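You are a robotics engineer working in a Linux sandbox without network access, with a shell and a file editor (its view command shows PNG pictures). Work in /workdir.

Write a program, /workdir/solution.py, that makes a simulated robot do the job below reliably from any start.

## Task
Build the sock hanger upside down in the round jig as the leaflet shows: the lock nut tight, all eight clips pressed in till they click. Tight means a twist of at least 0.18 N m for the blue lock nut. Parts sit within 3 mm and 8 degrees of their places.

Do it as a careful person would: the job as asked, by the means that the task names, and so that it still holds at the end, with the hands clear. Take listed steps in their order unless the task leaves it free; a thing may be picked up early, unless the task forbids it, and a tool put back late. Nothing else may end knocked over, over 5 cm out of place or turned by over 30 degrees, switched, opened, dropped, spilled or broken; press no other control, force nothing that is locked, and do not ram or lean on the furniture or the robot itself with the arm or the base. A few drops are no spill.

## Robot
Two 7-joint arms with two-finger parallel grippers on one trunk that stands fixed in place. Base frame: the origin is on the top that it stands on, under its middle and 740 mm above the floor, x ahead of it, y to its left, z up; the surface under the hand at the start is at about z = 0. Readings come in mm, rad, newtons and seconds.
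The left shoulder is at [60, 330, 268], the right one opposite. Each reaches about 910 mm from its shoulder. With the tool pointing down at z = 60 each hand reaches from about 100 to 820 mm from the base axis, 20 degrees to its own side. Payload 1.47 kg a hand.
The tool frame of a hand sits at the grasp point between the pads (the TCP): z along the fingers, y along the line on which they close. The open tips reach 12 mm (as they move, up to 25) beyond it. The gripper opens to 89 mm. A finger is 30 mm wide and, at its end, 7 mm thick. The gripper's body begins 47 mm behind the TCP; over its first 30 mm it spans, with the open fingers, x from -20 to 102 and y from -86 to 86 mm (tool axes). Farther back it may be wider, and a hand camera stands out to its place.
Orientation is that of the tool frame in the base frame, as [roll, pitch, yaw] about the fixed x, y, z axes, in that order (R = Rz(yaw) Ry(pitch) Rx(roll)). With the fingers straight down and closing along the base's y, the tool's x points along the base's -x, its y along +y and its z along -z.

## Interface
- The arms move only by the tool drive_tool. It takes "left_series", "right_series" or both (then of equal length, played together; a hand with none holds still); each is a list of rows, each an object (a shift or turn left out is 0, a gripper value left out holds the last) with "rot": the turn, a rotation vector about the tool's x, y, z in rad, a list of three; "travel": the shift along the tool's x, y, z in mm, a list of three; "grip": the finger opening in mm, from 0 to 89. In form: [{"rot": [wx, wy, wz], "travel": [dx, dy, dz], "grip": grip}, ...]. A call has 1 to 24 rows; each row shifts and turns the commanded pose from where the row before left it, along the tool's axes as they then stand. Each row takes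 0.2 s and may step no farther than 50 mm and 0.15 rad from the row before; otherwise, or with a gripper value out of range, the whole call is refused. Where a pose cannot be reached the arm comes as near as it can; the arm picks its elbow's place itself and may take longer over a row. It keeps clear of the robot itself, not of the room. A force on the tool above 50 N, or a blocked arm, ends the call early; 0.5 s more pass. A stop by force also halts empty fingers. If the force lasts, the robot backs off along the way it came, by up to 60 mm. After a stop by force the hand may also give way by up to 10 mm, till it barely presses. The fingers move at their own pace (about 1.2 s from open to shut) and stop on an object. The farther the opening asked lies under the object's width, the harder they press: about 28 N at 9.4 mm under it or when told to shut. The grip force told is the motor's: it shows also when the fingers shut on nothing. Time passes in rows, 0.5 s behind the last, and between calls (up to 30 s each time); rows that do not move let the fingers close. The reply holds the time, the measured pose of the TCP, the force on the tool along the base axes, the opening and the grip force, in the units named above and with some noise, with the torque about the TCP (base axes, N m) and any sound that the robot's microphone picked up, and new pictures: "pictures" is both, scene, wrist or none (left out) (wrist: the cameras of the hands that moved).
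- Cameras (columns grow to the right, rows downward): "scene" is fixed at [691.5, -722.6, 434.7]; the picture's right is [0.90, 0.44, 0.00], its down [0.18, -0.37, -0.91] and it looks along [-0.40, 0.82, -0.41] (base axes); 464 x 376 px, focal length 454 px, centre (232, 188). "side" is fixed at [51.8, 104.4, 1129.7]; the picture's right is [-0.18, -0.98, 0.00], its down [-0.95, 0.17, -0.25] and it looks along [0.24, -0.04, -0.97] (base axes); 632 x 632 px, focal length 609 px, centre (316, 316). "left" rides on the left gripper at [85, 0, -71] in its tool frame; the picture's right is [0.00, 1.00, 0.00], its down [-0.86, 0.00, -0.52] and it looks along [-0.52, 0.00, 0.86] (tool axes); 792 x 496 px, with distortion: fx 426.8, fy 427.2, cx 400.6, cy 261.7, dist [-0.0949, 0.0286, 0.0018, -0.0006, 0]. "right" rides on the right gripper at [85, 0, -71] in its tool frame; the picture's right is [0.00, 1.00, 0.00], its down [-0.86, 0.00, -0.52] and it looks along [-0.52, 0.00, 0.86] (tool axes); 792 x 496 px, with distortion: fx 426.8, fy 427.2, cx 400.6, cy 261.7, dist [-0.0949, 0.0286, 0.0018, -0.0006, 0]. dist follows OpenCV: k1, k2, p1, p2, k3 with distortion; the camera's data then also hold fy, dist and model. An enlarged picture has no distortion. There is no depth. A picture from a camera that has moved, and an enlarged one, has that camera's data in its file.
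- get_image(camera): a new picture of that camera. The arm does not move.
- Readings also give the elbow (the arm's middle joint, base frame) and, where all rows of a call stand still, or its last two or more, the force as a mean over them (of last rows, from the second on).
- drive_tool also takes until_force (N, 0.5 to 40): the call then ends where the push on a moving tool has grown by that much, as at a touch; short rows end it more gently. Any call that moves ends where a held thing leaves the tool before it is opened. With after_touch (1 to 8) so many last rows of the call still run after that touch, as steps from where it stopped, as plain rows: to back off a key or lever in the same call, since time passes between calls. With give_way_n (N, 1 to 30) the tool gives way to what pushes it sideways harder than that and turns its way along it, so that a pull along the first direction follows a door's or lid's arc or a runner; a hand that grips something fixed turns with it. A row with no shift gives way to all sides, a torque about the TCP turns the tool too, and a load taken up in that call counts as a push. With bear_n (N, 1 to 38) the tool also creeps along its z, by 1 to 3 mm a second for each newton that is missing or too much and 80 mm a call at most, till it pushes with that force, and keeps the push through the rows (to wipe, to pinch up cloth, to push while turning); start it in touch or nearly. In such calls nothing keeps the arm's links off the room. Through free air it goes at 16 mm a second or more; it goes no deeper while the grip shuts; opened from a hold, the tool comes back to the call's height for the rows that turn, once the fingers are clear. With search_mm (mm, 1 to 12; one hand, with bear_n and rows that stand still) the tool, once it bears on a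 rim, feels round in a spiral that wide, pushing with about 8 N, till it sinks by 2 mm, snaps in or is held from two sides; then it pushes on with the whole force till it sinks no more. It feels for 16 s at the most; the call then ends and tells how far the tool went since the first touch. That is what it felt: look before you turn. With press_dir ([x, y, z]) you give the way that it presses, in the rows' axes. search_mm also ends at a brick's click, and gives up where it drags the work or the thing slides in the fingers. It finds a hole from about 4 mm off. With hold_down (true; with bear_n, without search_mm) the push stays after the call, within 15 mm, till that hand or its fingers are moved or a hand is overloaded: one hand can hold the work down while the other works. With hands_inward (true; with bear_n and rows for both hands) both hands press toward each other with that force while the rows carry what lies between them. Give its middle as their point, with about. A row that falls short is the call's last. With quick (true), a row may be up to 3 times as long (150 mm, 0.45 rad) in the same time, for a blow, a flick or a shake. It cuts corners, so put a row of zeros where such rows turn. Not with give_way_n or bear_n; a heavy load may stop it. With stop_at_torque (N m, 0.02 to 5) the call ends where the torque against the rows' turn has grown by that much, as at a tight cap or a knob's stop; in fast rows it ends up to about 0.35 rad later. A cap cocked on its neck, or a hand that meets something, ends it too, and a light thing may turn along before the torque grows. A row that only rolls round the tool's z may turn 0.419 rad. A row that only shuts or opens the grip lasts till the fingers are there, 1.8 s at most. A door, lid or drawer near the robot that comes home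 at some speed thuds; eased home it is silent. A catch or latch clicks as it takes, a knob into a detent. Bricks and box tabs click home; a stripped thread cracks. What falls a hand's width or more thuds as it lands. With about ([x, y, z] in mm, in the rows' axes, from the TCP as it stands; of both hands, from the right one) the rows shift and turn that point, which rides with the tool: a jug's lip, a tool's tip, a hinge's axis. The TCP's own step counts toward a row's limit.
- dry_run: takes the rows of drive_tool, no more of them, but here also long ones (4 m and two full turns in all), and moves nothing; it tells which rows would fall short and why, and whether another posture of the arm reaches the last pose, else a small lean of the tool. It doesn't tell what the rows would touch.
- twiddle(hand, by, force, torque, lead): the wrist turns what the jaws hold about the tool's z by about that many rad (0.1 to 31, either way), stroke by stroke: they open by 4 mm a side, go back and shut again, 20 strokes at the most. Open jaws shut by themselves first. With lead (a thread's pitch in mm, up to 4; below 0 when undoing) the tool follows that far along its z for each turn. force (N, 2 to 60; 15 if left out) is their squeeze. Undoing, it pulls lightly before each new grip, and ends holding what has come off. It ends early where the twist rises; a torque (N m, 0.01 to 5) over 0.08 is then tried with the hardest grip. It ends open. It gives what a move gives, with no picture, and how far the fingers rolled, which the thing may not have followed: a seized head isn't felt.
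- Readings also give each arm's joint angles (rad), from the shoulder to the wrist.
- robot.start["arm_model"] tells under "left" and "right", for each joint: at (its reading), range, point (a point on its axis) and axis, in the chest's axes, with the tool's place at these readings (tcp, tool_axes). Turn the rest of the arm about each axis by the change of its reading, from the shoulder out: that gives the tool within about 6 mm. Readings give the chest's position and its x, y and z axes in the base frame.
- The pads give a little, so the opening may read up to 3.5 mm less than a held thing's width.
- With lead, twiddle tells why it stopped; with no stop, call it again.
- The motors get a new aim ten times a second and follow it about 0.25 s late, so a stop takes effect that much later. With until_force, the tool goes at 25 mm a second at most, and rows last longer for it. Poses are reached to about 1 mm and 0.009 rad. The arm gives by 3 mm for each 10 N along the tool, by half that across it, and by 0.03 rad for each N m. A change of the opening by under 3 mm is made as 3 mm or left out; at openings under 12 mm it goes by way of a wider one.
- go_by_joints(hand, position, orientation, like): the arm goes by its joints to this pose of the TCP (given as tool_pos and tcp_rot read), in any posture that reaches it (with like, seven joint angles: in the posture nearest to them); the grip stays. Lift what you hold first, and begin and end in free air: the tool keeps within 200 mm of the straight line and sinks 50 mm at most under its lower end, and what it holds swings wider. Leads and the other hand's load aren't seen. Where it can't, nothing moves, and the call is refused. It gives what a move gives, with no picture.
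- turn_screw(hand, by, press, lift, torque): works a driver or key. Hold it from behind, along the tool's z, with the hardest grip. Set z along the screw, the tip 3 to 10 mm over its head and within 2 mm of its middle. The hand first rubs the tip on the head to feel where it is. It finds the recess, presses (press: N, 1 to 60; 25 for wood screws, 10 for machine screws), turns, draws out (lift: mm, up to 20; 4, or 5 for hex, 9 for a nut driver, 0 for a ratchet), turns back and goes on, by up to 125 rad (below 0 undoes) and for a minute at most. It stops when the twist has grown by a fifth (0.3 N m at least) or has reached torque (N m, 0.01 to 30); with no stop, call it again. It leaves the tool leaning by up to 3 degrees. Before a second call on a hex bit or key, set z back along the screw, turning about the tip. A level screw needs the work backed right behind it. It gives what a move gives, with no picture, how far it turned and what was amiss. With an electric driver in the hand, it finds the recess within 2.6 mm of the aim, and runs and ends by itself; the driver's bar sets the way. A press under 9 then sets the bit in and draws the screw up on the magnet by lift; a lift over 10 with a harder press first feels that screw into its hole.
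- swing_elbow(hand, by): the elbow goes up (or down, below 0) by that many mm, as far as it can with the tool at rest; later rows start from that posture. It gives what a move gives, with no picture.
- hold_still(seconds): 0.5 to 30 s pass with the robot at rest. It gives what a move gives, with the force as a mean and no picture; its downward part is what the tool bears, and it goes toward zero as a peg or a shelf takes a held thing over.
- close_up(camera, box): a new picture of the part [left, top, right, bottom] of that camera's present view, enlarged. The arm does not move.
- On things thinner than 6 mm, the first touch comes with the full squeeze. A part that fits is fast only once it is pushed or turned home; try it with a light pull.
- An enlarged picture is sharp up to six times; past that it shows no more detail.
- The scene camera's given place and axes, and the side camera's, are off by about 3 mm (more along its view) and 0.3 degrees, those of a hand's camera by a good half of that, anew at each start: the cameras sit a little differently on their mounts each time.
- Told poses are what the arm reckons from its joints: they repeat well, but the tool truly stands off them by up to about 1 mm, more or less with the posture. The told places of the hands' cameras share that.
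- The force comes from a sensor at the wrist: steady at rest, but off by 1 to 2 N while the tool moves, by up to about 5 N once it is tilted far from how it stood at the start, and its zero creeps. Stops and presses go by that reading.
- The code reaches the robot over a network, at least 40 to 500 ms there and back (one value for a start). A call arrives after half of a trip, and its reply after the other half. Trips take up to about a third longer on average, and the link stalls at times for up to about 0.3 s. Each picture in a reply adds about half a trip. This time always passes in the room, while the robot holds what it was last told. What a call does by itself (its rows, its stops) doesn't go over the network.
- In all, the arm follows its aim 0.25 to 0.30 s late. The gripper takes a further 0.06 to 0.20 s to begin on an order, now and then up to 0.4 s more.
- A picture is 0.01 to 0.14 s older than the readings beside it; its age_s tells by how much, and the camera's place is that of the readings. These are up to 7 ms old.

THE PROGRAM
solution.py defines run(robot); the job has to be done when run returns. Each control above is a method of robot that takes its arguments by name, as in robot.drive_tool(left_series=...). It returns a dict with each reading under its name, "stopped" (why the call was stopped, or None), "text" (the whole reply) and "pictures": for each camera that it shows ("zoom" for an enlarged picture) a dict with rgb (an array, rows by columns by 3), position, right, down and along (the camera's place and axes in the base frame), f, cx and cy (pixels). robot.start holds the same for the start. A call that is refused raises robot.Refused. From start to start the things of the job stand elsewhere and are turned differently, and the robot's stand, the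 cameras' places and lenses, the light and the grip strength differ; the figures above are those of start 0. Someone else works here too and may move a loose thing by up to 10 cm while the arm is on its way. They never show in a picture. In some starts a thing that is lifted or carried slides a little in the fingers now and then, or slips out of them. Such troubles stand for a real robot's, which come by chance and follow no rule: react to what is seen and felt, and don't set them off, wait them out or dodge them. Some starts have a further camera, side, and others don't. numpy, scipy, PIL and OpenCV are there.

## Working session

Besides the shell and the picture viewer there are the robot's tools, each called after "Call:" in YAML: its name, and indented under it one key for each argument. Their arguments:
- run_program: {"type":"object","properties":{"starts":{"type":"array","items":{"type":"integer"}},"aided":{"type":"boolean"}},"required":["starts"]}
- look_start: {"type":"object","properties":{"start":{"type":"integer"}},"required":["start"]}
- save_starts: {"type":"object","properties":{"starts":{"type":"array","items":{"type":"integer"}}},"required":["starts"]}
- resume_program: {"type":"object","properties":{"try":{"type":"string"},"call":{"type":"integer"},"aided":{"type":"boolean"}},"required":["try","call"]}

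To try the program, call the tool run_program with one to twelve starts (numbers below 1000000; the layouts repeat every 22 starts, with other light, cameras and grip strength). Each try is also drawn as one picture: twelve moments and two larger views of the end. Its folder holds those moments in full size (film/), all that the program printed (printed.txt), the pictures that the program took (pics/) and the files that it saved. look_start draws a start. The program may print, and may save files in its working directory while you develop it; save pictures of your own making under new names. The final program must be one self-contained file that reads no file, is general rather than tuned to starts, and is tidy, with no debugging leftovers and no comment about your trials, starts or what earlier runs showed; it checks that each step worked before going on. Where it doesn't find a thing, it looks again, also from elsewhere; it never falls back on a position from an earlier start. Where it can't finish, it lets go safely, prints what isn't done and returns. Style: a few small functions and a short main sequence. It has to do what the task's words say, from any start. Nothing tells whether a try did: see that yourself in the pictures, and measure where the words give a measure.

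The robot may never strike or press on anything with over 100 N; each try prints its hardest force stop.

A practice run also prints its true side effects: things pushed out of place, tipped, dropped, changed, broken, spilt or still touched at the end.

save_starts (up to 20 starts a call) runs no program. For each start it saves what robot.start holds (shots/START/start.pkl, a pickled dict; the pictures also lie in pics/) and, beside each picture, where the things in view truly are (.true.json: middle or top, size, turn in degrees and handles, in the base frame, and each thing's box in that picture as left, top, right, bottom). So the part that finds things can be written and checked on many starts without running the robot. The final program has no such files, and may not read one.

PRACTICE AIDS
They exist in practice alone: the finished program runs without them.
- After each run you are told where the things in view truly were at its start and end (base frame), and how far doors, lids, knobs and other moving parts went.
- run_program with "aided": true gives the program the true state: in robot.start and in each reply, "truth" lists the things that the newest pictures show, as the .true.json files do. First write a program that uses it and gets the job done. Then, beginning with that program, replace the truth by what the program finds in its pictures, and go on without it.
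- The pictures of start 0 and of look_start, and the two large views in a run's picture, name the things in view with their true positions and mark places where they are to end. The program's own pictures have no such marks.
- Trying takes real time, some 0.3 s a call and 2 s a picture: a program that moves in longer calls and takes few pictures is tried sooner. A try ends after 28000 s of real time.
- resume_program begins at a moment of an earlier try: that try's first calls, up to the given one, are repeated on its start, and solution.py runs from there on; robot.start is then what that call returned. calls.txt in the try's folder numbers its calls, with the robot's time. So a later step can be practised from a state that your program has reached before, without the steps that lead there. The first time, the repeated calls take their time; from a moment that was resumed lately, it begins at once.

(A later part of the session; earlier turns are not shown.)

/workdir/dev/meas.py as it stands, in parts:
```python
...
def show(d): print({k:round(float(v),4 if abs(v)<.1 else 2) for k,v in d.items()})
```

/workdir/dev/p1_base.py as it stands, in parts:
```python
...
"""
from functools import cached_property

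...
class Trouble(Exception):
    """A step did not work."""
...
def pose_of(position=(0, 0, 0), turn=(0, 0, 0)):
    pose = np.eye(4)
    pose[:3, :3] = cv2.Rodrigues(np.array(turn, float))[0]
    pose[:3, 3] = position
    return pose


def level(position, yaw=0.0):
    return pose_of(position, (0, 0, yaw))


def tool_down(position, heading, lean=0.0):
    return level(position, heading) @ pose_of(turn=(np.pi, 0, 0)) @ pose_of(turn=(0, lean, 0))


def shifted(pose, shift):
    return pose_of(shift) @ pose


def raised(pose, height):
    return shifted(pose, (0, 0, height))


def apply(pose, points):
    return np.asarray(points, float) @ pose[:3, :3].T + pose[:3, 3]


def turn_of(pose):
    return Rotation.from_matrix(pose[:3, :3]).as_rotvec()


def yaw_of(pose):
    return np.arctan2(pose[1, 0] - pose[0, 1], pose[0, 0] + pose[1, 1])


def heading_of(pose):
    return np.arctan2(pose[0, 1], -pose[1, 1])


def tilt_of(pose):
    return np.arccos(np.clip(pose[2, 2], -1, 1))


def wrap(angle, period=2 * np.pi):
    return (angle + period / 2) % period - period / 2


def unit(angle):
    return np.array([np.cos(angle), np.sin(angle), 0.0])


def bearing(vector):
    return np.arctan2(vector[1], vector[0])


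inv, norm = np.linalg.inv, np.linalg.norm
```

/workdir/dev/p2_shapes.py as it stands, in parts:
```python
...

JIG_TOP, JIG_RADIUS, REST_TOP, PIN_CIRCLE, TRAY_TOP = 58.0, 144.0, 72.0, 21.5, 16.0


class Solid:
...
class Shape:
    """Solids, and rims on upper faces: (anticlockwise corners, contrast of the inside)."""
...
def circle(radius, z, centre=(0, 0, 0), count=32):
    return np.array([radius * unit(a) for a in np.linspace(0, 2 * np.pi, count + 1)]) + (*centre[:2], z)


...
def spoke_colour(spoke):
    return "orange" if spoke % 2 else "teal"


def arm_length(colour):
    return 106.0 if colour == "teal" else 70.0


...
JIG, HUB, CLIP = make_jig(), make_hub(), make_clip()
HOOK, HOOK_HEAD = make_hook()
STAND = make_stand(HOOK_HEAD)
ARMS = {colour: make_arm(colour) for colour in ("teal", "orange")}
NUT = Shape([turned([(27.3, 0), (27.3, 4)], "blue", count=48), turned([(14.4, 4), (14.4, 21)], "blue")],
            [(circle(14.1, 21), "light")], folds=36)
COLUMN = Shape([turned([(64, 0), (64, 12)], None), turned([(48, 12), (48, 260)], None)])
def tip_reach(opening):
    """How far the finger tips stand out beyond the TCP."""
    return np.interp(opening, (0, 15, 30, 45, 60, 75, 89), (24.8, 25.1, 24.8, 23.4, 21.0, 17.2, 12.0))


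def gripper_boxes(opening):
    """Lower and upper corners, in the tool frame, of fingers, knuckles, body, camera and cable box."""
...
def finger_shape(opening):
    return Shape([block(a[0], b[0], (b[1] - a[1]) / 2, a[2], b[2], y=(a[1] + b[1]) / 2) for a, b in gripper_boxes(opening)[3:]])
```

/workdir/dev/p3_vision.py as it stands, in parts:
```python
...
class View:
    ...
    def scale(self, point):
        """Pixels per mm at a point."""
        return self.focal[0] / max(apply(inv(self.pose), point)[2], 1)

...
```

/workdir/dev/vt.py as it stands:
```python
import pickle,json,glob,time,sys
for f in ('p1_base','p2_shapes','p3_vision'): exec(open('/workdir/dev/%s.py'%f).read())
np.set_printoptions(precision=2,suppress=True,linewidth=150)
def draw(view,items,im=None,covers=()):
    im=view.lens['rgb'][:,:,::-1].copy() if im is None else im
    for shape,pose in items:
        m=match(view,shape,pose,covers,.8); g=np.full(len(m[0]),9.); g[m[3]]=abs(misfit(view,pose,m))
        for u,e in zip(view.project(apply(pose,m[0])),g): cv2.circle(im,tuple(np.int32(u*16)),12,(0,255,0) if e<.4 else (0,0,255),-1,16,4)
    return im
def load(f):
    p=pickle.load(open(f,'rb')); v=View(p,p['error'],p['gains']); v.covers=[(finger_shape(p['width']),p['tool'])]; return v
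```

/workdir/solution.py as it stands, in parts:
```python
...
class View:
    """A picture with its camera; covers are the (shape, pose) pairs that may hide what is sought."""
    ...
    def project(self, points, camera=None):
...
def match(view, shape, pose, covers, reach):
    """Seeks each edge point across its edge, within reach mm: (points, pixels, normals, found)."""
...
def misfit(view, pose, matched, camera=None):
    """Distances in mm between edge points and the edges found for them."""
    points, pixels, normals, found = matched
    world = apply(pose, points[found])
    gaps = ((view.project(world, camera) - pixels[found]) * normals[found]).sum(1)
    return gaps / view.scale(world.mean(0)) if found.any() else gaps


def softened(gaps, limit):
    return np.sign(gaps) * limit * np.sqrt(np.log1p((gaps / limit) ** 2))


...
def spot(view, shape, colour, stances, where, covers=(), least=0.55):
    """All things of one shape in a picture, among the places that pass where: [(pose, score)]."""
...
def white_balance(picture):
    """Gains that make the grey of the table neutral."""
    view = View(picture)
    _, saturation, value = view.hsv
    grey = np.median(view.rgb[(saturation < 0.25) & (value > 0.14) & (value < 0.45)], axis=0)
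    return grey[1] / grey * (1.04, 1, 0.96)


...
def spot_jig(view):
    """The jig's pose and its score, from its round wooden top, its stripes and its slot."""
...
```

View /tmp/a.png

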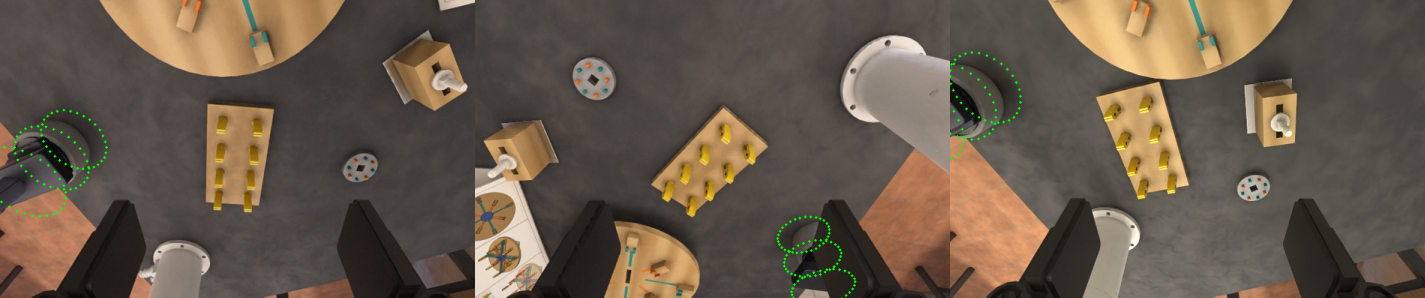

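```bash
cd /workdir; cat > dev/p4_hand.py <<'EOF'


# ---------------------------------------------------------------- the hands

def rows_along(way):
    steps = [inv(a) @ b for a, b in zip(way, way[1:])]
    return [{"travel": step[:3, 3].tolist(), "rot": turn_of(step).tolist()} for step in steps]


class Hand:
    """An arm with its gripper and camera; jig is the jig's pose as this arm measures it."""

    def __init__(self, robot, side):
        self.robot, self.side, self.state = robot, side, robot.start
        self.sign = 1 if side == "left" else -1
        self.shoulder = np.array(robot.start["arm_model"][side]["point"][0]) * (1, 1, 0)
        self.gains, self.camera_error = white_balance(robot.start["pictures"][side]), np.zeros(6)
        self.mount = inv(self.pose) @ View(robot.start["pictures"][side]).told
        self.jig = None

    def read(self, name):
        return np.array(self.state[f"{self.side}_{name}"], float)

    @property
    def pose(self):
        return pose_of(self.read("tool_pos"), Rotation.from_euler("xyz", self.read("tcp_rot")).as_rotvec())

    @property
    def width(self):
        return float(self.read("gripper_width"))

    def call(self, control, **arguments):
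        self.state = getattr(self.robot, control)(**arguments)
        return self.state

    def drive(self, rows, **options):
        for first in range(0, len(rows), 24):
            reply = self.call("drive_tool", **{self.side + "_series": rows[first:first + 24]}, **options)
            if reply["stopped"]:
                break
        return reply

    def grip(self, opening):
        self.drive([{"grip": float(opening)}])

    def wrist(self, pose):
        """From the foot of the arm to its wrist, at a tool pose."""
        return apply(pose, (0, 0, -WRIST_LENGTH)) - self.shoulder

    def twist(self, pose):
        """How far the last joint is from the middle of its range, at a tool pose."""
        return wrap(heading_of(pose) - bearing(self.wrist(pose)))

    def way(self, start, goal, step, curved=False):
        """Poses on a straight line, or on a curve round the shoulder with the wrist turning through its middle."""
        here, there = start[:3, 3] - self.shoulder, goal[:3, 3] - self.shoulder
        roll, bend = wrap(heading_of(goal) - heading_of(start)), 0
        if curved:
            joint, bend = self.sign * self.read("joint angles")[6], wrap(bearing(there) - bearing(here))
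            swing = wrap(bearing(self.wrist(goal)) - bearing(self.wrist(start)))
            roll = self.twist(goal) - joint - wrap(self.twist(start) - joint) + swing
        lean = turn_of(inv(level((0, 0, 0), roll) @ start) @ goal)
        there = apply(level((0, 0, 0), -bend), there)
        length = norm(there - here) + abs(bend) * max(norm(here[:2]), norm(there[:2]))
        way = []
        for t in np.linspace(0, 1, int(np.ceil(max(length / step, (abs(roll) + norm(lean)) / 0.145, 1))) + 1):
            way.append(level((0, 0, 0), roll * t) @ start @ pose_of(turn=lean * t))
            way[-1][:3, 3] = self.shoulder + apply(level((0, 0, 0), bend * t), here + (there - here) * t)
        return way

    def move(self, goal, step=30, curved=False, **options):
        """Returns why the move was stopped, if it was."""
        return self.drive(rows_along(self.way(self.pose, goal, step, curved)), **options)["stopped"]

    def settle(self, goal, within=0.25):
        """Moves to a goal and takes out what the joints' friction leaves over."""
        for _ in range(4):
            self.drive(rows_along(self.way(self.pose, goal, 10)) + [{}])
            if norm((self.pose - goal)[:2, 3]) < within and norm(turn_of(inv(self.pose) @ goal)) < within / 50:
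                break

    def travel(self, goal, height):
        """Rises to a clear height, swings over and comes down at the goal."""
        legs = [(raised(self.pose, height - self.pose[2, 3]), 30, False)] * int(self.pose[2, 3] < height - 3)
        legs.append((raised(goal, max(height - goal[2, 3], 0)), 40, True))
        legs += [(goal, 25, False)] * int(goal[2, 3] < height)
        for leg in legs:
            stopped = self.move(*leg)
            if stopped:
                raise Trouble(f"the {self.side} hand was stopped: {stopped}")

    def reaches(self, goal, height):
        """Asks the robot whether it could travel to a goal."""
        above = raised(goal, max(height - goal[2, 3], 0))
        lifted = raised(self.pose, max(height - self.pose[2, 3], 0))
        swing = self.way(lifted, above, 40, curved=True)
        way = [self.pose] + swing[:-1][::len(swing) // 16 + 1] + [above, goal]
        return "every row is in reach" in self.robot.dry_run(**{self.side + "_series": rows_along(way)})["text"]

    def look(self):
        picture = self.drive([{}], pictures="wrist")["pictures"][self.side]
        view = View(picture, self.camera_error, self.gains)
        view.covers = [(finger_shape(self.width), self.pose)]
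        return view

    def viewpoint(self, point, distance, heading):
        """The upright tool pose whose camera looks at a point from a distance."""
        tool = tool_down((0, 0, 0), heading)
        camera = tool @ self.mount
        return shifted(tool, point - camera[:3, 3] - distance * camera[:3, 2])

    def park(self):
        self.travel(tool_down((330, 450 * self.sign, 280), 0), 280)

    def straighten(self):
        """Puts the elbow back over the arm's own plane when it has drifted off."""
        if abs(self.read("joint angles")[2]) > 1.1:
            self.park()
            like = [-self.sign * bearing(self.wrist(self.pose)), -0.65, 0, 2.4, 0, 1.35, self.sign * self.twist(self.pose)]
            self.call("go_by_joints", hand=self.side, position=self.read("tool_pos").tolist(),
                      orientation=self.read("tcp_rot").tolist(), like=like)
EOF
python3 - <<'EOF'
p=open('/workdir/dev/p2_shapes.py').read()
p=p.replace("JIG_TOP, JIG_RADIUS, REST_TOP, PIN_CIRCLE, TRAY_TOP = 58.0, 144.0, 72.0, 21.5, 16.0\n","JIG_TOP, JIG_RADIUS, REST_TOP, PIN_CIRCLE, TRAY_TOP = 58.0, 144.0, 72.0, 21.5, 16.0\nWRIST_LENGTH = 247.0\n")
open('/workdir/dev/p2_shapes.py','w').write(p)
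EOF
cat > dev/p5_kinds.py <<'EOF'


# ---------------------------------------------------------------- the parts and how to take them

@dataclass(eq=False)
class Grasp:
    """Tool poses in a part's frame: where the fingers shut, and where the tool sits once they have."""
    shut: np.ndarray
    sits: np.ndarray
    width: float
    opening: float
    cost: float


@dataclass(eq=False)
class Kind:
    """A kind of part: it waits at the height rest, looks like waiting there, and goes in from entry above its seat."""
    name: str
    count: int
    side: str
    colour: str
    shape: Shape
    waiting: Shape
    rest: float
    entry: float
    grasps: list


@dataclass(eq=False)
class Part:
    kind: Kind
    pose: np.ndarray


def grasp_of(x, floor, heading, width, play, lean=0.0, roll=0.0, cost=0.0):
    """The grasp at x along a part whose lowest finger corner stays at the height floor."""
    opening = width + 2 * play
    rise = 15 * abs(np.sin(lean)) + (opening / 2 + 7) * abs(np.sin(roll))
    tips, back = tool_down((x, 0, floor + rise), heading), pose_of((0, 0, -tip_reach(width)))
    return Grasp(tips @ pose_of(turn=(roll, 0, 0)) @ pose_of(turn=(0, lean, 0)) @ back,
                 tips @ pose_of(turn=(0, lean, 0)) @ back, width, opening, cost + rise / 2 + 4 * abs(roll))


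def arm_kind(colour):
    places = (53, 42, 62) if colour == "teal" else (27,)
    leans, rolls = np.radians([0, 8, -8, 16, -16, 25, -25]), np.radians([0, 7, -7, 14, -14, 20, -20, 26, -26])
    grasps = [grasp_of(x, 1.3, heading, 8, 5, lean, roll, cost=0.3 * (x != places[0]) + 0.5 * (heading == 0))
              for x in places for heading in (0, np.pi) for lean in leans for roll in rolls
              if 15 * abs(lean) + 16 * abs(roll) < 7.8]
    return Kind(colour + " arm", 4, "left", colour, ARMS[colour], ARMS[colour], 0, 7, grasps)


QUARTERS, TWELFTHS = np.arange(4) * np.pi / 2, np.arange(12) * np.pi / 6
HOOKS = Kind("hook", 1, "right", "pale", HOOK, STAND, JIG_TOP, 53, [grasp_of(0, 14.5, h, 10.8, 9) for h in (0, np.pi)])
HUBS = Kind("hub", 1, "right", "pale", HUB, HUB, 0, 34, [grasp_of(0, 1.3, h, 58.8, 7) for h in TWELFTHS])
NUTS = Kind("lock nut", 1, "left", "blue", NUT, NUT, 0, 17, [grasp_of(0, 6, h, 29, 8) for h in TWELFTHS])
CLIPS = Kind("clip", 8, "right", "yellow", CLIP, CLIP, TRAY_TOP, 10,
             [grasp_of(0, 13, h, 11.8 + abs(np.sin(h)), 6, lean, cost=0.5 * abs(np.sin(h)))
              for h in QUARTERS for lean in np.radians([0, 8, -8, 16, -16, 24, -24])])
ARM_KINDS = {colour: arm_kind(colour) for colour in ARMS}
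EOF
cat > dev/p6_bench.py <<'EOF'


# ---------------------------------------------------------------- finding the jig

def find_jig(hand):
    """The jig's rough pose, from the first picture that shows it well."""
    view = hand.look()
    for y in (0, 200, -100, None):
        pose, score = spot_jig(view)
        if score > 0.7:
            return pose
        if y is not None:
            hand.travel(tool_down((450, y * hand.sign, 330), 0), 330)
            view = hand.look()
    raise Trouble("the jig was not found")


def calibrate(hand, jig):
    """Looks at the jig from all sides, and fits its pose together with the camera's mounting error."""
    views, azimuth = [], bearing(jig[:3, 3] - hand.shoulder)
    for twist, aside, distance in ((-2.1, -60, 200), (-1.0, 60, 260), (0, -60, 260), (1.0, 60, 190), (2.1, 0, 220)):
        point = apply(jig, (0, 0, JIG_TOP)) + aside * unit(azimuth + twist + np.pi / 2)
        hand.travel(hand.viewpoint(point, distance, azimuth + twist), 145)
        views.append(hand.look())
    guesses = [[fit([view], JIG, jig @ level((0, 0, 0), yaw), reach=8) for view in views] for yaw in (0, np.pi / 2)]
    fits = max(guesses, key=lambda fits: sum(score for _, score in fits))
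    if min(score for _, score in fits) < 0.6:
        raise Trouble("the jig could not be measured")
    matches = [match(view, JIG, pose, (), 1.5) for view, (pose, _) in zip(views, fits)]

    def jig_at(values):
        return level(fits[0][0][:3, 3] * (1, 1, 0) + values[:3], yaw_of(fits[0][0]) + values[3])

    def errors(values):
        mounting = pose_of(values[4:7], values[7:])
        gaps = [misfit(view, jig_at(values), m, view.told @ mounting) for view, m in zip(views, matches)]
        return np.r_[softened(np.concatenate(gaps), 0.3), values[2], values[4:7] / 5, values[7:] * 60]
    values = least_squares(errors, np.zeros(10), x_scale=[1, 1, 1, 0.01, 1, 1, 1, 0.01, 0.01, 0.01]).x
    hand.jig, hand.camera_error = jig_at(values), values[4:]


# ---------------------------------------------------------------- the bench

LOW, HIGH = 140.0, 190.0
HELD = (3, 0.5, 2, 0.01, 0.1, 0.02)


class Bench:
    """What is known of the room: loose parts in the base frame, built ones in the jig's frame."""

    def __init__(self, robot):
        self.hands = {side: Hand(robot, side) for side in ("left", "right")}
        self.fixtures = [(COLUMN, level(place)) for place in [(15, 0, 0)] + [h.shoulder for h in self.hands.values()]]
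        self.loose, self.built, self.active, self.jig = [], [], None, None

    def hand_for(self, side):
        """Hands the work over to one hand and takes the other out of its way."""
        hand = self.hands[side]
        if self.jig is None:
            self.jig = find_jig(hand)
        if hand is not self.active:
            self.hands["left" if side == "right" else "right"].park()
            self.active = hand
        hand.straighten()
        if hand.jig is None:
            calibrate(hand, self.jig)
        return hand

    def things(self, hand, without=None):
        """Everything that is known to stand in the room, as (shape, pose)."""
        return ([(JIG, hand.jig)] + self.fixtures + [(p.kind.shape, p.pose) for p in self.loose if p is not without]
                + [(p.kind.shape, hand.jig @ p.pose) for p in self.built if p is not without])

    def of_kind(self, parts, kind):
        return [part for part in parts if part.kind is kind]

    def missing(self, kind):
        return kind.count - len(self.of_kind(self.built, kind)) - len(self.of_kind(self.loose, kind))

    def survey(self, hand, kinds):
        """Looks over the hand's side of the table, from several places if need be, for the parts of these kinds."""
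        self.loose = [part for part in self.loose if part.kind not in kinds]
        centre, scores = hand.jig[:3, 3], {}

        def on_table(point):
            return 40 < point[0] < 720 and abs(point[1]) < 760 and norm((point - centre)[:2]) > 110

        for x, y, heading in ((490, 260, 0), (300, 420, 1.3), (330, 130, -1.2), (520, 120, 0.3), (420, 480, 0.4)):
            hand.travel(tool_down((x, centre[1] + y * hand.sign, 320), heading * hand.sign), 250)
            view = hand.look()
            view.covers += [(JIG, hand.jig)] + self.fixtures
            for kind in kinds:
                for pose, score in spot(view, kind.waiting, kind.colour, [(level((0, 0, kind.rest)), kind.shape.folds)], on_table):
                    scores[Part(kind, pose)] = score
            self.loose = [part for part in self.loose if part.kind not in kinds]
            for part in sorted(scores, key=scores.get, reverse=True):
                twin = any(norm(middle_of(part) - middle_of(other)) < 16 for other in self.of_kind(self.loose, part.kind))
                if not twin and self.missing(part.kind) > 0:
                    self.loose.append(part)
            if not any(self.missing(kind) for kind in kinds):
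                break

    def strain(self, hand, tool, opening, cloud):
        """How awkward a tool pose is: infinite where it is out of reach or the gripper would touch something."""
        twist = abs(hand.twist(tool))
        if twist > 2.75 or norm(hand.wrist(tool)[:2]) < 197:
            return np.inf
        boxes = gripper_boxes(opening)
        points = apply(inv(tool), cloud[norm(cloud - tool[:3, 3], axis=1) < 200])[:, None]
        gap = np.maximum(boxes[:, 0] - points, points - boxes[:, 1]).max(2).min(initial=20)
        toward_leaflet = tool[2, 3] < 60 and tool[0, 3] > hand.jig[0, 3] + 70 and tool[0, 0] > 0.3
        return np.inf if gap < 0.9 else 4 / gap + 4 * max(twist - 2.2, 0) + 3 * toward_leaflet

    def cloud(self, hand, around, without=None):
        points = np.vstack([apply(pose, shape.cloud) for shape, pose in self.things(hand, without)])
        return points[norm(points - around, axis=1) < 190]

    def plan(self, hand, part, seats):
        """The (cost, grasp, seat) that takes a part to one of the seats most easily, best first."""
        here, plans = self.cloud(hand, middle_of(part), part), []
        there = self.cloud(hand, apply(hand.jig @ seats[0], part.kind.shape.middle))
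        for grasp in sorted(part.kind.grasps, key=lambda g: g.cost):
            if len(plans) >= 4:
                break
            cost = grasp.cost + self.strain(hand, part.pose @ grasp.shut, grasp.opening, here)
            for seat in seats if cost < np.inf else ():
                total = cost + self.strain(hand, hand.jig @ seat @ grasp.sits, grasp.width + 6, there)
                plans += [(total, grasp, seat)] * int(total < np.inf)
        return sorted(plans, key=lambda plan: plan[0])

    def inspect(self, hand, part, view):
        """Measures a loose part from close by; False if it isn't where it was."""
        kind, covers = part.kind, self.things(hand, part)
        middle, turns = level(middle_of(part)), {CLIPS: np.arange(-3, 5) * np.pi / 8, HOOKS: [0]}.get(kind, [0, np.pi])
        fits = [fit([view], kind.waiting, middle @ level((0, 0, 0), turn) @ inv(middle) @ part.pose, covers=covers) for turn in turns]
        pose, score = max(fits, key=lambda f: f[1] - 0.02 * abs(wrap(yaw_of(f[0]) - yaw_of(part.pose))))
        part.pose = level((*pose[:2, 3], kind.rest), yaw_of(pose))
        return score > 0.5

    def take(self, hand, kind, seats):
        """Picks up a part of a kind so that it can go to one of the seats: (grasp, seat)."""
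        choices = [(plan[0], part) for part in self.of_kind(self.loose, kind) for plan in self.plan(hand, part, seats)[:1]]
        if not choices:
            raise Trouble(f"no {kind.name} can be taken")
        part = min(choices, key=lambda choice: choice[0])[1]
        for _ in range(3):
            usable = (plan for plan in self.plan(hand, part, seats) if hand.reaches(part.pose @ plan[1].shut, LOW))
            _, grasp, seat = next(usable, (0, None, None))
            if grasp is None:
                raise Trouble(f"the {kind.name} is out of reach")
            planned = part.pose @ grasp.shut
            hand.drive([{"grip": grasp.opening + 20}])
            hand.travel(raised(planned, 50), LOW)
            if not self.inspect(hand, part, hand.look()):
                raise Trouble(f"the {kind.name} is not where it was")
            if norm((part.pose @ grasp.shut - planned)[:3, 3]) < 6 and abs(wrap(heading_of(part.pose @ grasp.shut) - heading_of(planned))) < 0.15:
                break
        goal = part.pose @ grasp.shut
        hand.grip(grasp.opening)
        hand.settle(raised(goal, 28), 0.5)
        if hand.move(goal, step=4, until_force=4):
            raise Trouble(f"the fingers met something at the {kind.name}")
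        hand.grip(0)
        if abs(hand.width - grasp.width + 1.2) > 2.5:
            raise Trouble(f"the fingers missed the {kind.name}")
        self.loose.remove(part)
        self.lift(hand, part)
        return grasp, seat

    def lift(self, hand, part):
        """Lifts a part clear, and draws it out from under the jig's rim."""
        outward = (middle_of(part) - hand.jig[:3, 3]) * (1, 1, 0)
        nearest = norm((apply(part.pose, part.kind.shape.vertices) - hand.jig[:3, 3])[:, :2], axis=1).min()
        hand.move(raised(hand.pose, 18 if part.kind is not HOOKS else 62), step=6)
        if nearest < JIG_RADIUS + 6:
            hand.move(shifted(hand.pose, outward / norm(outward) * 1.2 * (JIG_RADIUS + 8 - nearest)), step=8)

    def measure_load(self, hand, kind, held, view):
        """The held part's pose in the tool frame, from a picture."""
        axes = level((0, 0, 0), heading_of(hand.pose))
        pose, score = fit([view], kind.shape, hand.pose @ held, HELD, reach=4, axes=axes)
        if score < 0.5:
            raise Trouble(f"the {kind.name} is not seen in the fingers")
        return inv(hand.pose) @ pose

    def measure_built(self, hand, view, parts, load=()):
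        """Updates the jig's pose and the poses of some built parts from a picture; tells their lowest score."""
        things = self.things(hand)
        pose, score = fit([view], JIG, hand.jig, (1, 1, 0.3, 0.0005, 0.0005, 0.01), things[1:] + list(load), reach=2)
        jig, scores = pose if score > 0.6 else hand.jig, []
        for part in parts:
            shape = HOOK_HEAD if part.kind is HOOKS else part.kind.shape
            pose, score = fit([view], shape, jig @ part.pose, (3, 3, 0.02, 0.001, 0.001, 0.1), self.things(hand, part)[1:] + list(load), reach=3)
            if score > 0.5:
                part.pose = inv(jig) @ pose
            scores.append(score)
        return jig, min(scores, default=1)

    def bring(self, hand, kind, grasp, seat_of, guides):
        """Carries the held part to just over its seat and lines it up: (seat in the base frame, pose in the tool)."""
        held = inv(grasp.sits)
        hand.travel(raised(hand.jig @ seat_of(), kind.entry + 12) @ inv(held), HIGH if kind in (HOOKS, CLIPS) else LOW)
        view = hand.look()
        held = self.measure_load(hand, kind, held, view)
        jig, _ = self.measure_built(hand, view, guides, [(kind.shape, hand.pose @ held)])
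        seat = jig @ seat_of()
        hand.settle(raised(seat, kind.entry + 6) @ inv(held))
        hand.settle(raised(seat, kind.entry + 2.5) @ inv(held))
        return seat, held

    def lower(self, hand, seat, held, force=5):
        """Lowers the held part till it touches; tells how far above its seat it stopped."""
        hand.move(raised(seat, -3) @ inv(held), step=2, until_force=force)
        return (hand.pose @ held - seat)[2, 3]

    def release(self, hand, kind, grasp, seat):
        hand.grip(grasp.width + 7)
        hand.move(raised(hand.pose, 45), step=10)
        hand.grip(max(45, grasp.opening))
        self.built.append(Part(kind, seat))
        return self.measure_built(hand, hand.look(), self.built[-1:])[1]


def middle_of(part):
    return apply(part.pose, part.kind.shape.middle)
EOF
cat > dev/p7_job.py <<'EOF'


# ---------------------------------------------------------------- the job

def fit_hook(bench):
    hand = bench.hand_for("right")
    bench.survey(hand, [HOOKS, HUBS, CLIPS])
    for part in bench.of_kind(bench.loose, HOOKS):
        bench.fixtures.append((Shape(STAND.solids[-1:]), part.pose))
    grasp, place = bench.take(hand, HOOKS, [level((0, 0, JIG_TOP), yaw) for yaw in (0, np.pi)])
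    seat, held = bench.bring(hand, HOOKS, grasp, lambda: place, [])
    log("height", bench.lower(hand, seat, held))
    bench.release(hand, HOOKS, grasp, place)


def fit_hub(bench):
    hand, hook = bench.hand_for("right"), bench.built[0]
    grasp, place = bench.take(hand, HUBS, [level((0, 0, JIG_TOP + 4), yaw) for yaw in QUARTERS])
    def seat_of():
        return level((*hook.pose[:2, 3], JIG_TOP + 4), yaw_of(place))
    seat, held = bench.bring(hand, HUBS, grasp, seat_of, [])
    log("height", bench.lower(hand, seat, held))
    bench.release(hand, HUBS, grasp, seat_of())


def arm_seat(hub, spoke):
    colour, outward = spoke_colour(spoke), spoke * np.pi / 4
    pin = hub.pose[:3, 3] + PIN_CIRCLE * unit(outward + wrap(yaw_of(hub.pose), np.pi / 2))
    fork = (PIN_CIRCLE + arm_length(colour) - 19) * unit(outward)
    return level((*pin[:2], REST_TOP), bearing(fork - pin))


def fit_arm(bench, spoke):
    hand, hub, kind = bench.hand_for("left"), bench.built[1], ARM_KINDS[spoke_colour(spoke)]
    grasp, _ = bench.take(hand, kind, [arm_seat(hub, spoke)])
    seat, held = bench.bring(hand, kind, grasp, lambda: arm_seat(hub, spoke), [hub])
    log("height", bench.lower(hand, seat, held))
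    bench.release(hand, kind, grasp, arm_seat(hub, spoke))


def run(robot):
    bench = Bench(robot)
    fit_hook(bench)
    fit_hub(bench)
    hand = bench.hand_for("left")
    bench.survey(hand, [NUTS, *ARM_KINDS.values()])
    for spoke in sorted(range(8), key=lambda k: (k % 2, -abs(np.cos(yaw_of(hand.jig) + k * np.pi / 4 - bearing(hand.jig[:3, 3] - hand.shoulder))))):
        fit_arm(bench, spoke)
    hand.park()
EOF
cat > dev/dbg.py <<'EOF'


# ================================================================ development only
import pickle, sys, traceback, time
np.set_printoptions(precision=2, suppress=True, linewidth=200)
_log = open("log.txt", "w"); _n = [0, 0]
def log(*a):
    print(*[round(float(x), 2) if isinstance(x, (float, np.floating)) else x for x in a], file=_log, flush=True)
def six(p): return "[%.2f %.2f %.2f | %.2f %.2f %.2f]" % (*p[:3, 3], *np.degrees(turn_of(p)))
_names = {id(v): k for k, v in list(globals().items()) if isinstance(v, Shape)}; _names.update({id(v): k for k, v in ARMS.items()})
_call = Hand.call
def call(self, control, **a):
    r = _call(self, control, **a); _n[1] += 1
    rows = a.get(self.side + "_series", []); extra = {k: v for k, v in a.items() if "series" not in k}
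    snd = [l for l in r["text"].split("\n") if not l.startswith(("left", "right", "chest", "time_s", "head")) and l.strip()]
    if r["stopped"] or snd or set(extra) - {"pictures"} or any("grip" in x for x in rows):
        log("  .", self.side[0], r["time_s"], control[:5], len(rows), extra, self.read("tool_pos"), "F", self.read("ft_force"), "T", self.read("torque"), "w", self.width, "J3 %.1f" % self.read("joint angles")[2], " ".join(snd)[:400])
    return r
Hand.call = call
_look = Hand.look
def look(self):
    v = _look(self); _n[0] += 1; v.name = "v%03d" % _n[0]
    p = dict(v.lens); p.update(error=self.camera_error, gains=self.gains, tool=self.pose, width=self.width, jig=self.jig)
    p["rgb"] = cv2.imencode(".png", p["rgb"][:, :, ::-1])[1]; pickle.dump(p, open(v.name + ".pkl", "wb"))
    log("look", v.name, self.side, self.state["time_s"], self.read("tool_pos"), "hd %.0f" % np.degrees(heading_of(self.pose)), "J", self.read("joint angles").round(1))
    return v
Hand.look = look
_fit = fit
def fit(views, shape, guess, *a, **k):
    p, s = _fit(views, shape, guess, *a, **k); who = sys._getframe(1).f_code.co_name
    if who not in ("spot", "spot_jig", "calibrate", "<listcomp>"):
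        cov = a[1] if len(a) > 1 else k.get("covers", ())
        m = match(views[0], shape, p, cov, .8); g = np.full(len(m[0]), 9.); g[m[3]] = abs(misfit(views[0], p, m))
        pickle.dump((_names.get(id(shape)), p, views[0].project(apply(p, m[0])), g, guess), open(views[0].name + ".fit", "ab"))
        log("   fit", who, _names.get(id(shape)), "%.2f n%d" % (s, len(g)), "d", six(inv(guess) @ p))
    return p, s
def traced(cls, name, after):
    f = getattr(cls, name) if cls else globals()[name]
    def g(*a, **k):
        r = f(*a, **k); after(r, *a, **k); return r
    setattr(cls, name, g) if cls else globals().__setitem__(name, g)
traced(None, "calibrate", lambda r, h, j: log("calib", h.side, six(h.jig), h.camera_error[:3], h.camera_error[3:] * 1000))
traced(Bench, "survey", lambda r, b, h, k: log("survey", [(p.kind.name, *middle_of(p)[:2].round().tolist(), round(np.degrees(yaw_of(p.pose)))) for p in b.loose if p.kind in k]))
traced(Bench, "release", lambda r, b, *a: log("BUILT", b.built[-1].kind.name, six(b.built[-1].pose), r))
traced(Hand, "settle", lambda r, h, g, *a: log("   settle", (h.pose - g)[:3, 3], np.degrees(turn_of(inv(g) @ h.pose))))
traced(Hand, "reaches", lambda r, h, g, *a: log("   reaches", r, g[:3, 3], "twist %.2f tilt %.0f wrist %.0f" % (h.twist(g), 180 - np.degrees(tilt_of(g)), norm(h.wrist(g)[:2]))))
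_init = Trouble.__init__
def init(self, *a): _init(self, *a); log("TROUBLE", *a)
Trouble.__init__ = init
_run = run
def run(robot):
    t = time.process_time()
    try: _run(robot)
    except Exception: log(traceback.format_exc()); print("EXC", traceback.format_exc()[-150:])
    log("cpu", time.process_time() - t)
EOF
sed -i 's/^from functools import cached_property/from dataclasses import dataclass\nfrom functools import cached_property/' dev/p1_base.py
rm dev/p5_cell.py; cat > dev/build.sh <<'EOF'
cd /workdir; cat dev/p[1-7]_*.py $@ > solution.py; python3 -c "import solution" ; rm -f log.txt; rm -rf __pycache__
EOF
cat > dev/show.py <<'EOF'
# show.py run cols scale names...   (overlay of logged fits)
import sys,pickle,cv2,numpy as np,os
run,cols,sc=sys.argv[1],int(sys.argv[2]),float(sys.argv[3]); ims=[]
for n in sys.argv[4:]:
    r=run
    if ':' in n: r,n=n.split(':')
    f=f'/workdir/runs/{r}/v{int(n):03d}'; im=cv2.imdecode(pickle.load(open(f+'.pkl','rb'))['rgb'],1); im=cv2.resize(im,None,fx=sc,fy=sc,interpolation=3 if sc<1 else 2)
    if os.path.exists(f+'.fit') and not os.environ.get('RAW'):
        fh=open(f+'.fit','rb'); fits=[]
        while True:
            try: fits.append(pickle.load(fh))
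            except EOFError: break
        best={}
        for x in fits:
            k=(x[0],tuple((x[1][:2,3]/25).round()))
            if k not in best or (x[3]<.4).mean()>(best[k][3]<.4).mean(): best[k]=x
        for x in best.values():
            for u,e in zip(x[2],x[3]): cv2.circle(im,tuple(np.int32(((u+.5)*sc-.5)*16)),14,(0,255,0) if e<.4 else (0,0,255),-1,16,4)
    cv2.putText(im,f'{r[-7:]} {n}',(4,14),0,.5,(255,255,255),1); ims.append(im)
while len(ims)%cols: ims.append(ims[0]*0)
cv2.imwrite('/tmp/a.png',np.vstack([np.hstack(ims[r:r+cols]) for r in range(0,len(ims),cols)]))
EOF
sed -i "s|def load(f):|def load(f):\n    p=pickle.load(open(f,'rb'))\n    if p['rgb'].ndim<3: p['rgb']=cv2.imdecode(p['rgb'],1)[:,:,::-1]|; s|    p=pickle.load(open(f,'rb')); v=View|    v=View|" dev/vt.py; sh dev/build.sh dev/dbg.py
```

```text
(no output)
```

Call:
run_program:
  starts: [3]

```text
start 3: the program ran to its end; ended at 78 s after 40 calls; force stops 0; side effects: none; picture: runs/008_start3/film.png
truly, at the start (base frame, mm): white hanger hook middle [490.0, -181.0, 50.0], turned -59.0 degrees; grey pinned hub middle [496.0, -301.0, 9.0], turned -54.0 degrees; long teal arm middle [215.0, 204.0, 8.0], turned -57.0 degrees; short orange arm middle [219.0, 373.0, 8.0], turned -52.0 degrees; long teal arm middle [295.0, 293.0, 8.0], turned -91.0 degrees; short orange arm middle [297.0, 426.0, 8.0], turned -83.0 degrees; long teal arm middle [338.0, 280.0, 8.0], turned -84.0 degrees; short orange arm middle [349.0, 416.0, 8.0], turned -99.0 degrees; long teal arm middle [434.0, 251.0, 8.0], turned -93.0 degrees; short orange arm middle [426.0, 484.0, 8.0], turned -73.0 degrees; yellow swivel clip middle [273.0, -183.0, 31.0], turned -113.0 degrees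; yellow swivel clip middle [255.0, -226.0, 31.0], turned -113.0 degrees; yellow swivel clip middle [237.0, -268.0, 31.0], turned -113.0 degrees; yellow swivel clip middle [219.0, -310.0, 31.0], turned -113.0 degrees; yellow swivel clip middle [319.0, -203.0, 31.0], turned -113.0 degrees; yellow swivel clip middle [301.0, -245.0, 31.0], turned -113.0 degrees
truly, at the end (base frame, mm): white hanger hook middle [366.0, 51.0, 50.0], turned -90.0 degrees; grey pinned hub middle [496.0, -301.0, 9.0], turned -54.0 degrees; long teal arm middle [215.0, 204.0, 8.0], turned -57.0 degrees; short orange arm middle [219.0, 373.0, 8.0], turned -52.0 degrees; long teal arm middle [295.0, 293.0, 8.0], turned -91.0 degrees; short orange arm middle [297.0, 426.0, 8.0], turned -83.0 degrees; long teal arm middle [338.0, 280.0, 8.0], turned -84.0 degrees; short orange arm middle [349.0, 416.0, 8.0], turned -99.0 degrees; long teal arm middle [434.0, 251.0, 8.0], turned -93.0 degrees; short orange arm middle [426.0, 484.0, 8.0], turned -73.0 degrees; yellow swivel clip middle [273.0, -183.0, 31.0], turned -113.0 degrees; yellow swivel clip middle [255.0, -226.0, 31.0], turned -113.0 degrees; yellow swivel clip middle [237.0, -268.0, 31.0], turned -113.0 degrees; yellow swivel clip middle [219.0, -310.0, 31.0], turned -113.0 degrees; yellow swivel clip middle [319.0, -203.0, 31.0], turned -113.0 degrees; yellow swivel clip middle [301.0, -245.0, 31.0], turned -113.0 degrees
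EXC    ~~~~~~~~~~~~^^
Refused: 92.8 is not a number from 0 to 89
```

```bash
cd /workdir; cut -c1-230 runs/008_start3/log.txt | head -120
```

```text
look v001 right 0.9 [ 414.4 -206.3  309.8] hd -180 J [ 1.4 -0.6 -0.8  2.1 -0.4  1.4 -2.4]
look v002 right 14.5 [314.3  12.6 159.9] hd -69 J [ 1.  -0.1 -0.1  2.3 -0.   0.9  2.1]
look v003 right 17.8 [418.9 106.9 210.3] hd -6 J [ 1.   0.3 -0.1  1.7  0.   1.2  1. ]
look v004 right 20.8 [440.8  52.7 210.3] hd 52 J [ 0.8  0.2 -0.   1.8  0.   1.1 -0.1]
look v005 right 23.7 [301.5  43.3 150.4] hd 109 J [ 0.9  0.   0.1  2.3 -0.   0.9 -0.9]
look v006 right 26.9 [335.3  54.8 176.6] hd 172 J [ 0.8  0.1  0.2  2.1 -0.   1.  -2. ]
calib right [365.09 50.45 0.11 | 0.00 0.00 89.99] [-0.47  2.04  0.67] [1.91 0.88 1.48]
look v007 right 35.0 [ 490.  -209.7  318.7] hd -0 J [ 0.4 -0.1 -0.1  1.9 -0.   1.4  0.3]
survey [('clip', 320.0, -204.0, 69), ('clip', 302.0, -246.0, 68), ('clip', 284.0, -288.0, 72), ('clip', 255.0, -227.0, 72), ('clip', 266.0, -330.0, 75), ('hub', 497.0, -302.0, 37), ('clip', 219.0, -311.0, 51), ('clip', 275.0, -184
   reaches True [ 489.96 -180.92   97.61] twist 1.78 tilt 0 wrist 455
  . r 42.9 drive 1 {} [ 490.  -209.8  318.6] F [-0.1 -0.1  0.2] T [ 0.02 -0.01  0.  ] w 49.0 J3 -0.1 
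look v008 right 47.4 [ 489.8 -181.6  147.8] hd 121 J [ 0.4  0.1 -0.1  2.2 -0.   0.9 -1.8]
   fit inspect STAND 0.82 n177 d [1.13 -0.32 0.07 | 0.01 0.03 0.12]
  . r 48.7 drive 1 {} [ 489.8 -181.6  147.7] F [ 0.  -0.1  0.3] T [0.02 0.   0.01] w 28.8 J3 -0.1 
   settle [ 0.26 -0.02 -0.12] [-0.09  0.4   0.11]
  . r 53.2 drive 7 {'until_force': 4} [ 490.4 -179.7   97.4] F [-0.5  0.3  0.2] T [-0.04 -0.06  0.  ] w 28.8 J3 -0.1 
  . r 54.7 drive 1 {} [ 490.2 -180.2   97.9] F [ 0.2 -0.1  0.5] T [0.03 0.03 0.  ] w 9.7 J3 -0.1 
look v009 right 62.6 [365.4  49.7 162.6] hd 90 J [ 0.7  0.1  0.2  2.1 -0.   0.9 -0.6]
   fit measure_load HOOK 0.81 n43 d [0.56 0.21 -0.04 | 0.03 -1.70 -0.15]
   fit measure_built JIG 1.00 n442 d [-0.01 0.27 0.02 | -0.00 0.00 -0.02]
   settle [-0.11 -0.16  0.01] [-0.12  0.1  -0.06]
   settle [0.09 0.04 0.41] [-0.12  0.1  -0.06]
  . r 70.4 drive 24 {'until_force': 5} [365.1  51.8 104.7] F [ 0.2 -0.1  0.1] T [0.01 0.02 0.  ] w 9.7 J3 0.2 
  . r 72.3 drive 6 {'until_force': 5} [365.4  52.4  98. ] F [-0.1 -0.2  0.6] T [0.01 0.   0.  ] w 9.7 J3 0.2 stopped in row 6 (right hand): the force on the tool changed by as much as was asked; the commanded pose now lies on the 
height 0.31
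  . r 73.3 drive 1 {} [365.3  52.4  97.9] F [ 0.  -0.1  0.2] T [0.01 0.02 0.  ] w 18.4 J3 0.2 
  . r 76.2 drive 1 {} [365.1  52.2 142.7] F [-0.1 -0.2  0.2] T [ 0.04 -0.01 -0.01] w 45.4 J3 0.2 
look v010 right 77.0 [365.1  52.2 142.7] hd 90 J [ 0.7  0.2  0.2  2.1 -0.1  0.9 -0.6]
   fit measure_built JIG 1.00 n460 d [0.25 0.59 -0.03 | -0.01 -0.00 -0.01]
   fit measure_built HOOK_HEAD 0.48 n58 d [1.46 -0.53 -0.00 | 0.00 0.00 -0.42]
BUILT hook [0.00 0.00 58.00 | 0.00 0.00 0.00] 0.48
   reaches True [ 496.75 -301.61   22.44] twist 0.57 tilt 0 wrist 438
Traceback (most recent call last):
  File "solution.py", line 992, in run
    try: _run(robot)
         ~~~~^^^^^^^
  File "solution.py", line 934, in run
    fit_hub(bench)
    ~~~~~~~^^^^^^^
  File "solution.py", line 908, in fit_hub
    grasp, place = bench.take(hand, HUBS, [level((0, 0, JIG_TOP + 4), yaw) for yaw in QUARTERS])
                   ~~~~~~~~~~^^^^^^^^^^^^^^^^^^^^^^^^^^^^^^^^^^^^^^^^^^^^^^^^^^^^^^^^^^^^^^^^^^^
  File "solution.py", line 817, in take
    hand.drive([{"grip": grasp.opening + 20}])
    ~~~~~~~~~~^^^^^^^^^^^^^^^^^^^^^^^^^^^^^^^^
  File "solution.py", line 522, in drive
    reply = self.call("drive_tool", **{self.side + "_series": rows[first:first + 24]}, **options)
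  File "solution.py", line 952, in call
    r = _call(self, control, **a); _n[1] += 1
  File "solution.py", line 517, in call
    self.state = getattr(self.robot, control)(**arguments)
                 ~~~~~~~~~~~~~~~~~~~~~~~~~~~~^^^^^^^^^^^^^
Refused: 92.8 is not a number from 0 to 89

cpu 9.07
```

```bash
cd /workdir; python3 dev/show.py 008_start3 2 0.9 9 10; grep "stopped in" runs/008_start3/log.txt | cut -c150-600
```

```text
 on the tool changed by as much as was asked; the commanded pose now lies on the row's line, as far along as the tool got
```

View /tmp/a.png

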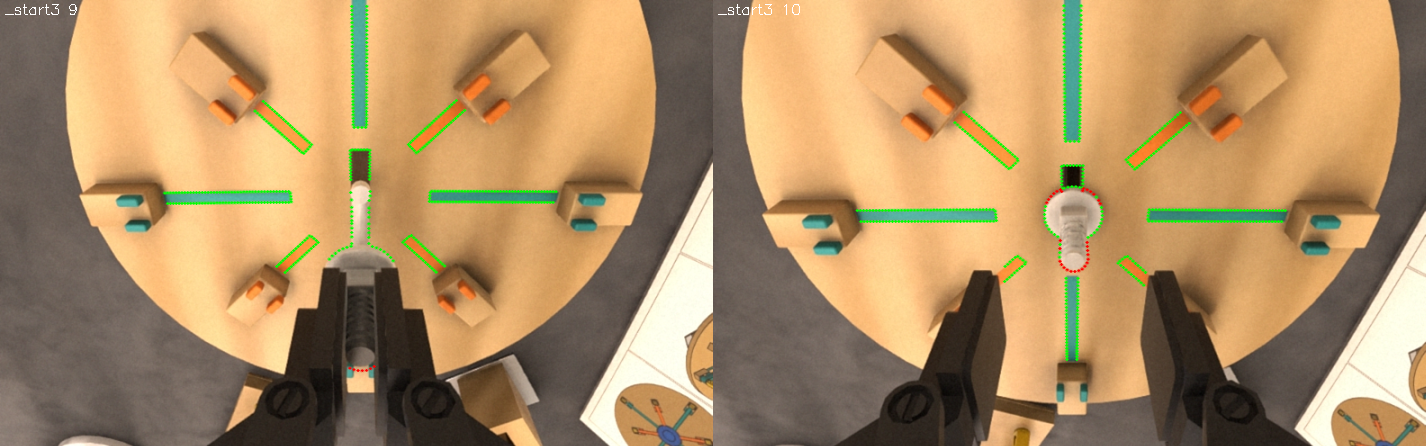

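```bash
cd /workdir; cat >> dev/vt.py <<'EOF'
def crop(view,items,P,half,size=500,covers=()):
    u=view.project(np.array(P,float)); k=size/(2*half*view.scale(np.array(P,float)))
    M=np.array([[k,0,size/2-k*u[0]],[0,k,size/2-k*u[1]]]); im=cv2.warpAffine(np.ascontiguousarray(view.lens['rgb'][:,:,::-1]),M,(size,size),flags=cv2.INTER_CUBIC)
    for shape,pose in items:
        m=match(view,shape,pose,covers,.8); g=np.full(len(m[0]),9.); g[m[3]]=abs(misfit(view,pose,m))
        for q,e in zip(view.project(apply(pose,m[0])),g): cv2.circle(im,tuple(np.int32((M[:,:2]@q+M[:,2])*16)),24,(0,255,0) if e<.4 else (0,0,255),-1,16,4)
    return im
def fits(f):
    fh=open(f,'rb'); r=[]
    while True:
        try: r.append(pickle.load(fh))
        except EOFError: return r
EOF
cat > /tmp/t8.py <<'EOF'
exec(open('/workdir/dev/vt.py').read())
R='runs/008_start3/'
v=load(R+'v010.pkl'); F=fits(R+'v010.fit'); jig=F[0][1]
a=crop(v,[(HOOK_HEAD,F[1][1])],F[1][1][:3,3]+(0,0,15),28)
p,s=fit([v],HOOK_HEAD,F[1][1],(3,3,3,.1,.1,.1)); print(s,(inv(jig)@p)[:3,3],np.degrees(turn_of(inv(jig)@p)))
b=crop(v,[(HOOK_HEAD,p)],F[1][1][:3,3]+(0,0,15),28)
c=crop(v,[],apply(jig,(0,108,75)),20)
cv2.imwrite('/tmp/a.png',np.hstack([a,b,c]))
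EOF
python3 /tmp/t8.py
```

```text
0.6551724137931034 [ 0.25 -0.52 56.1 ] [-0.09  1.1  -0.56]
```

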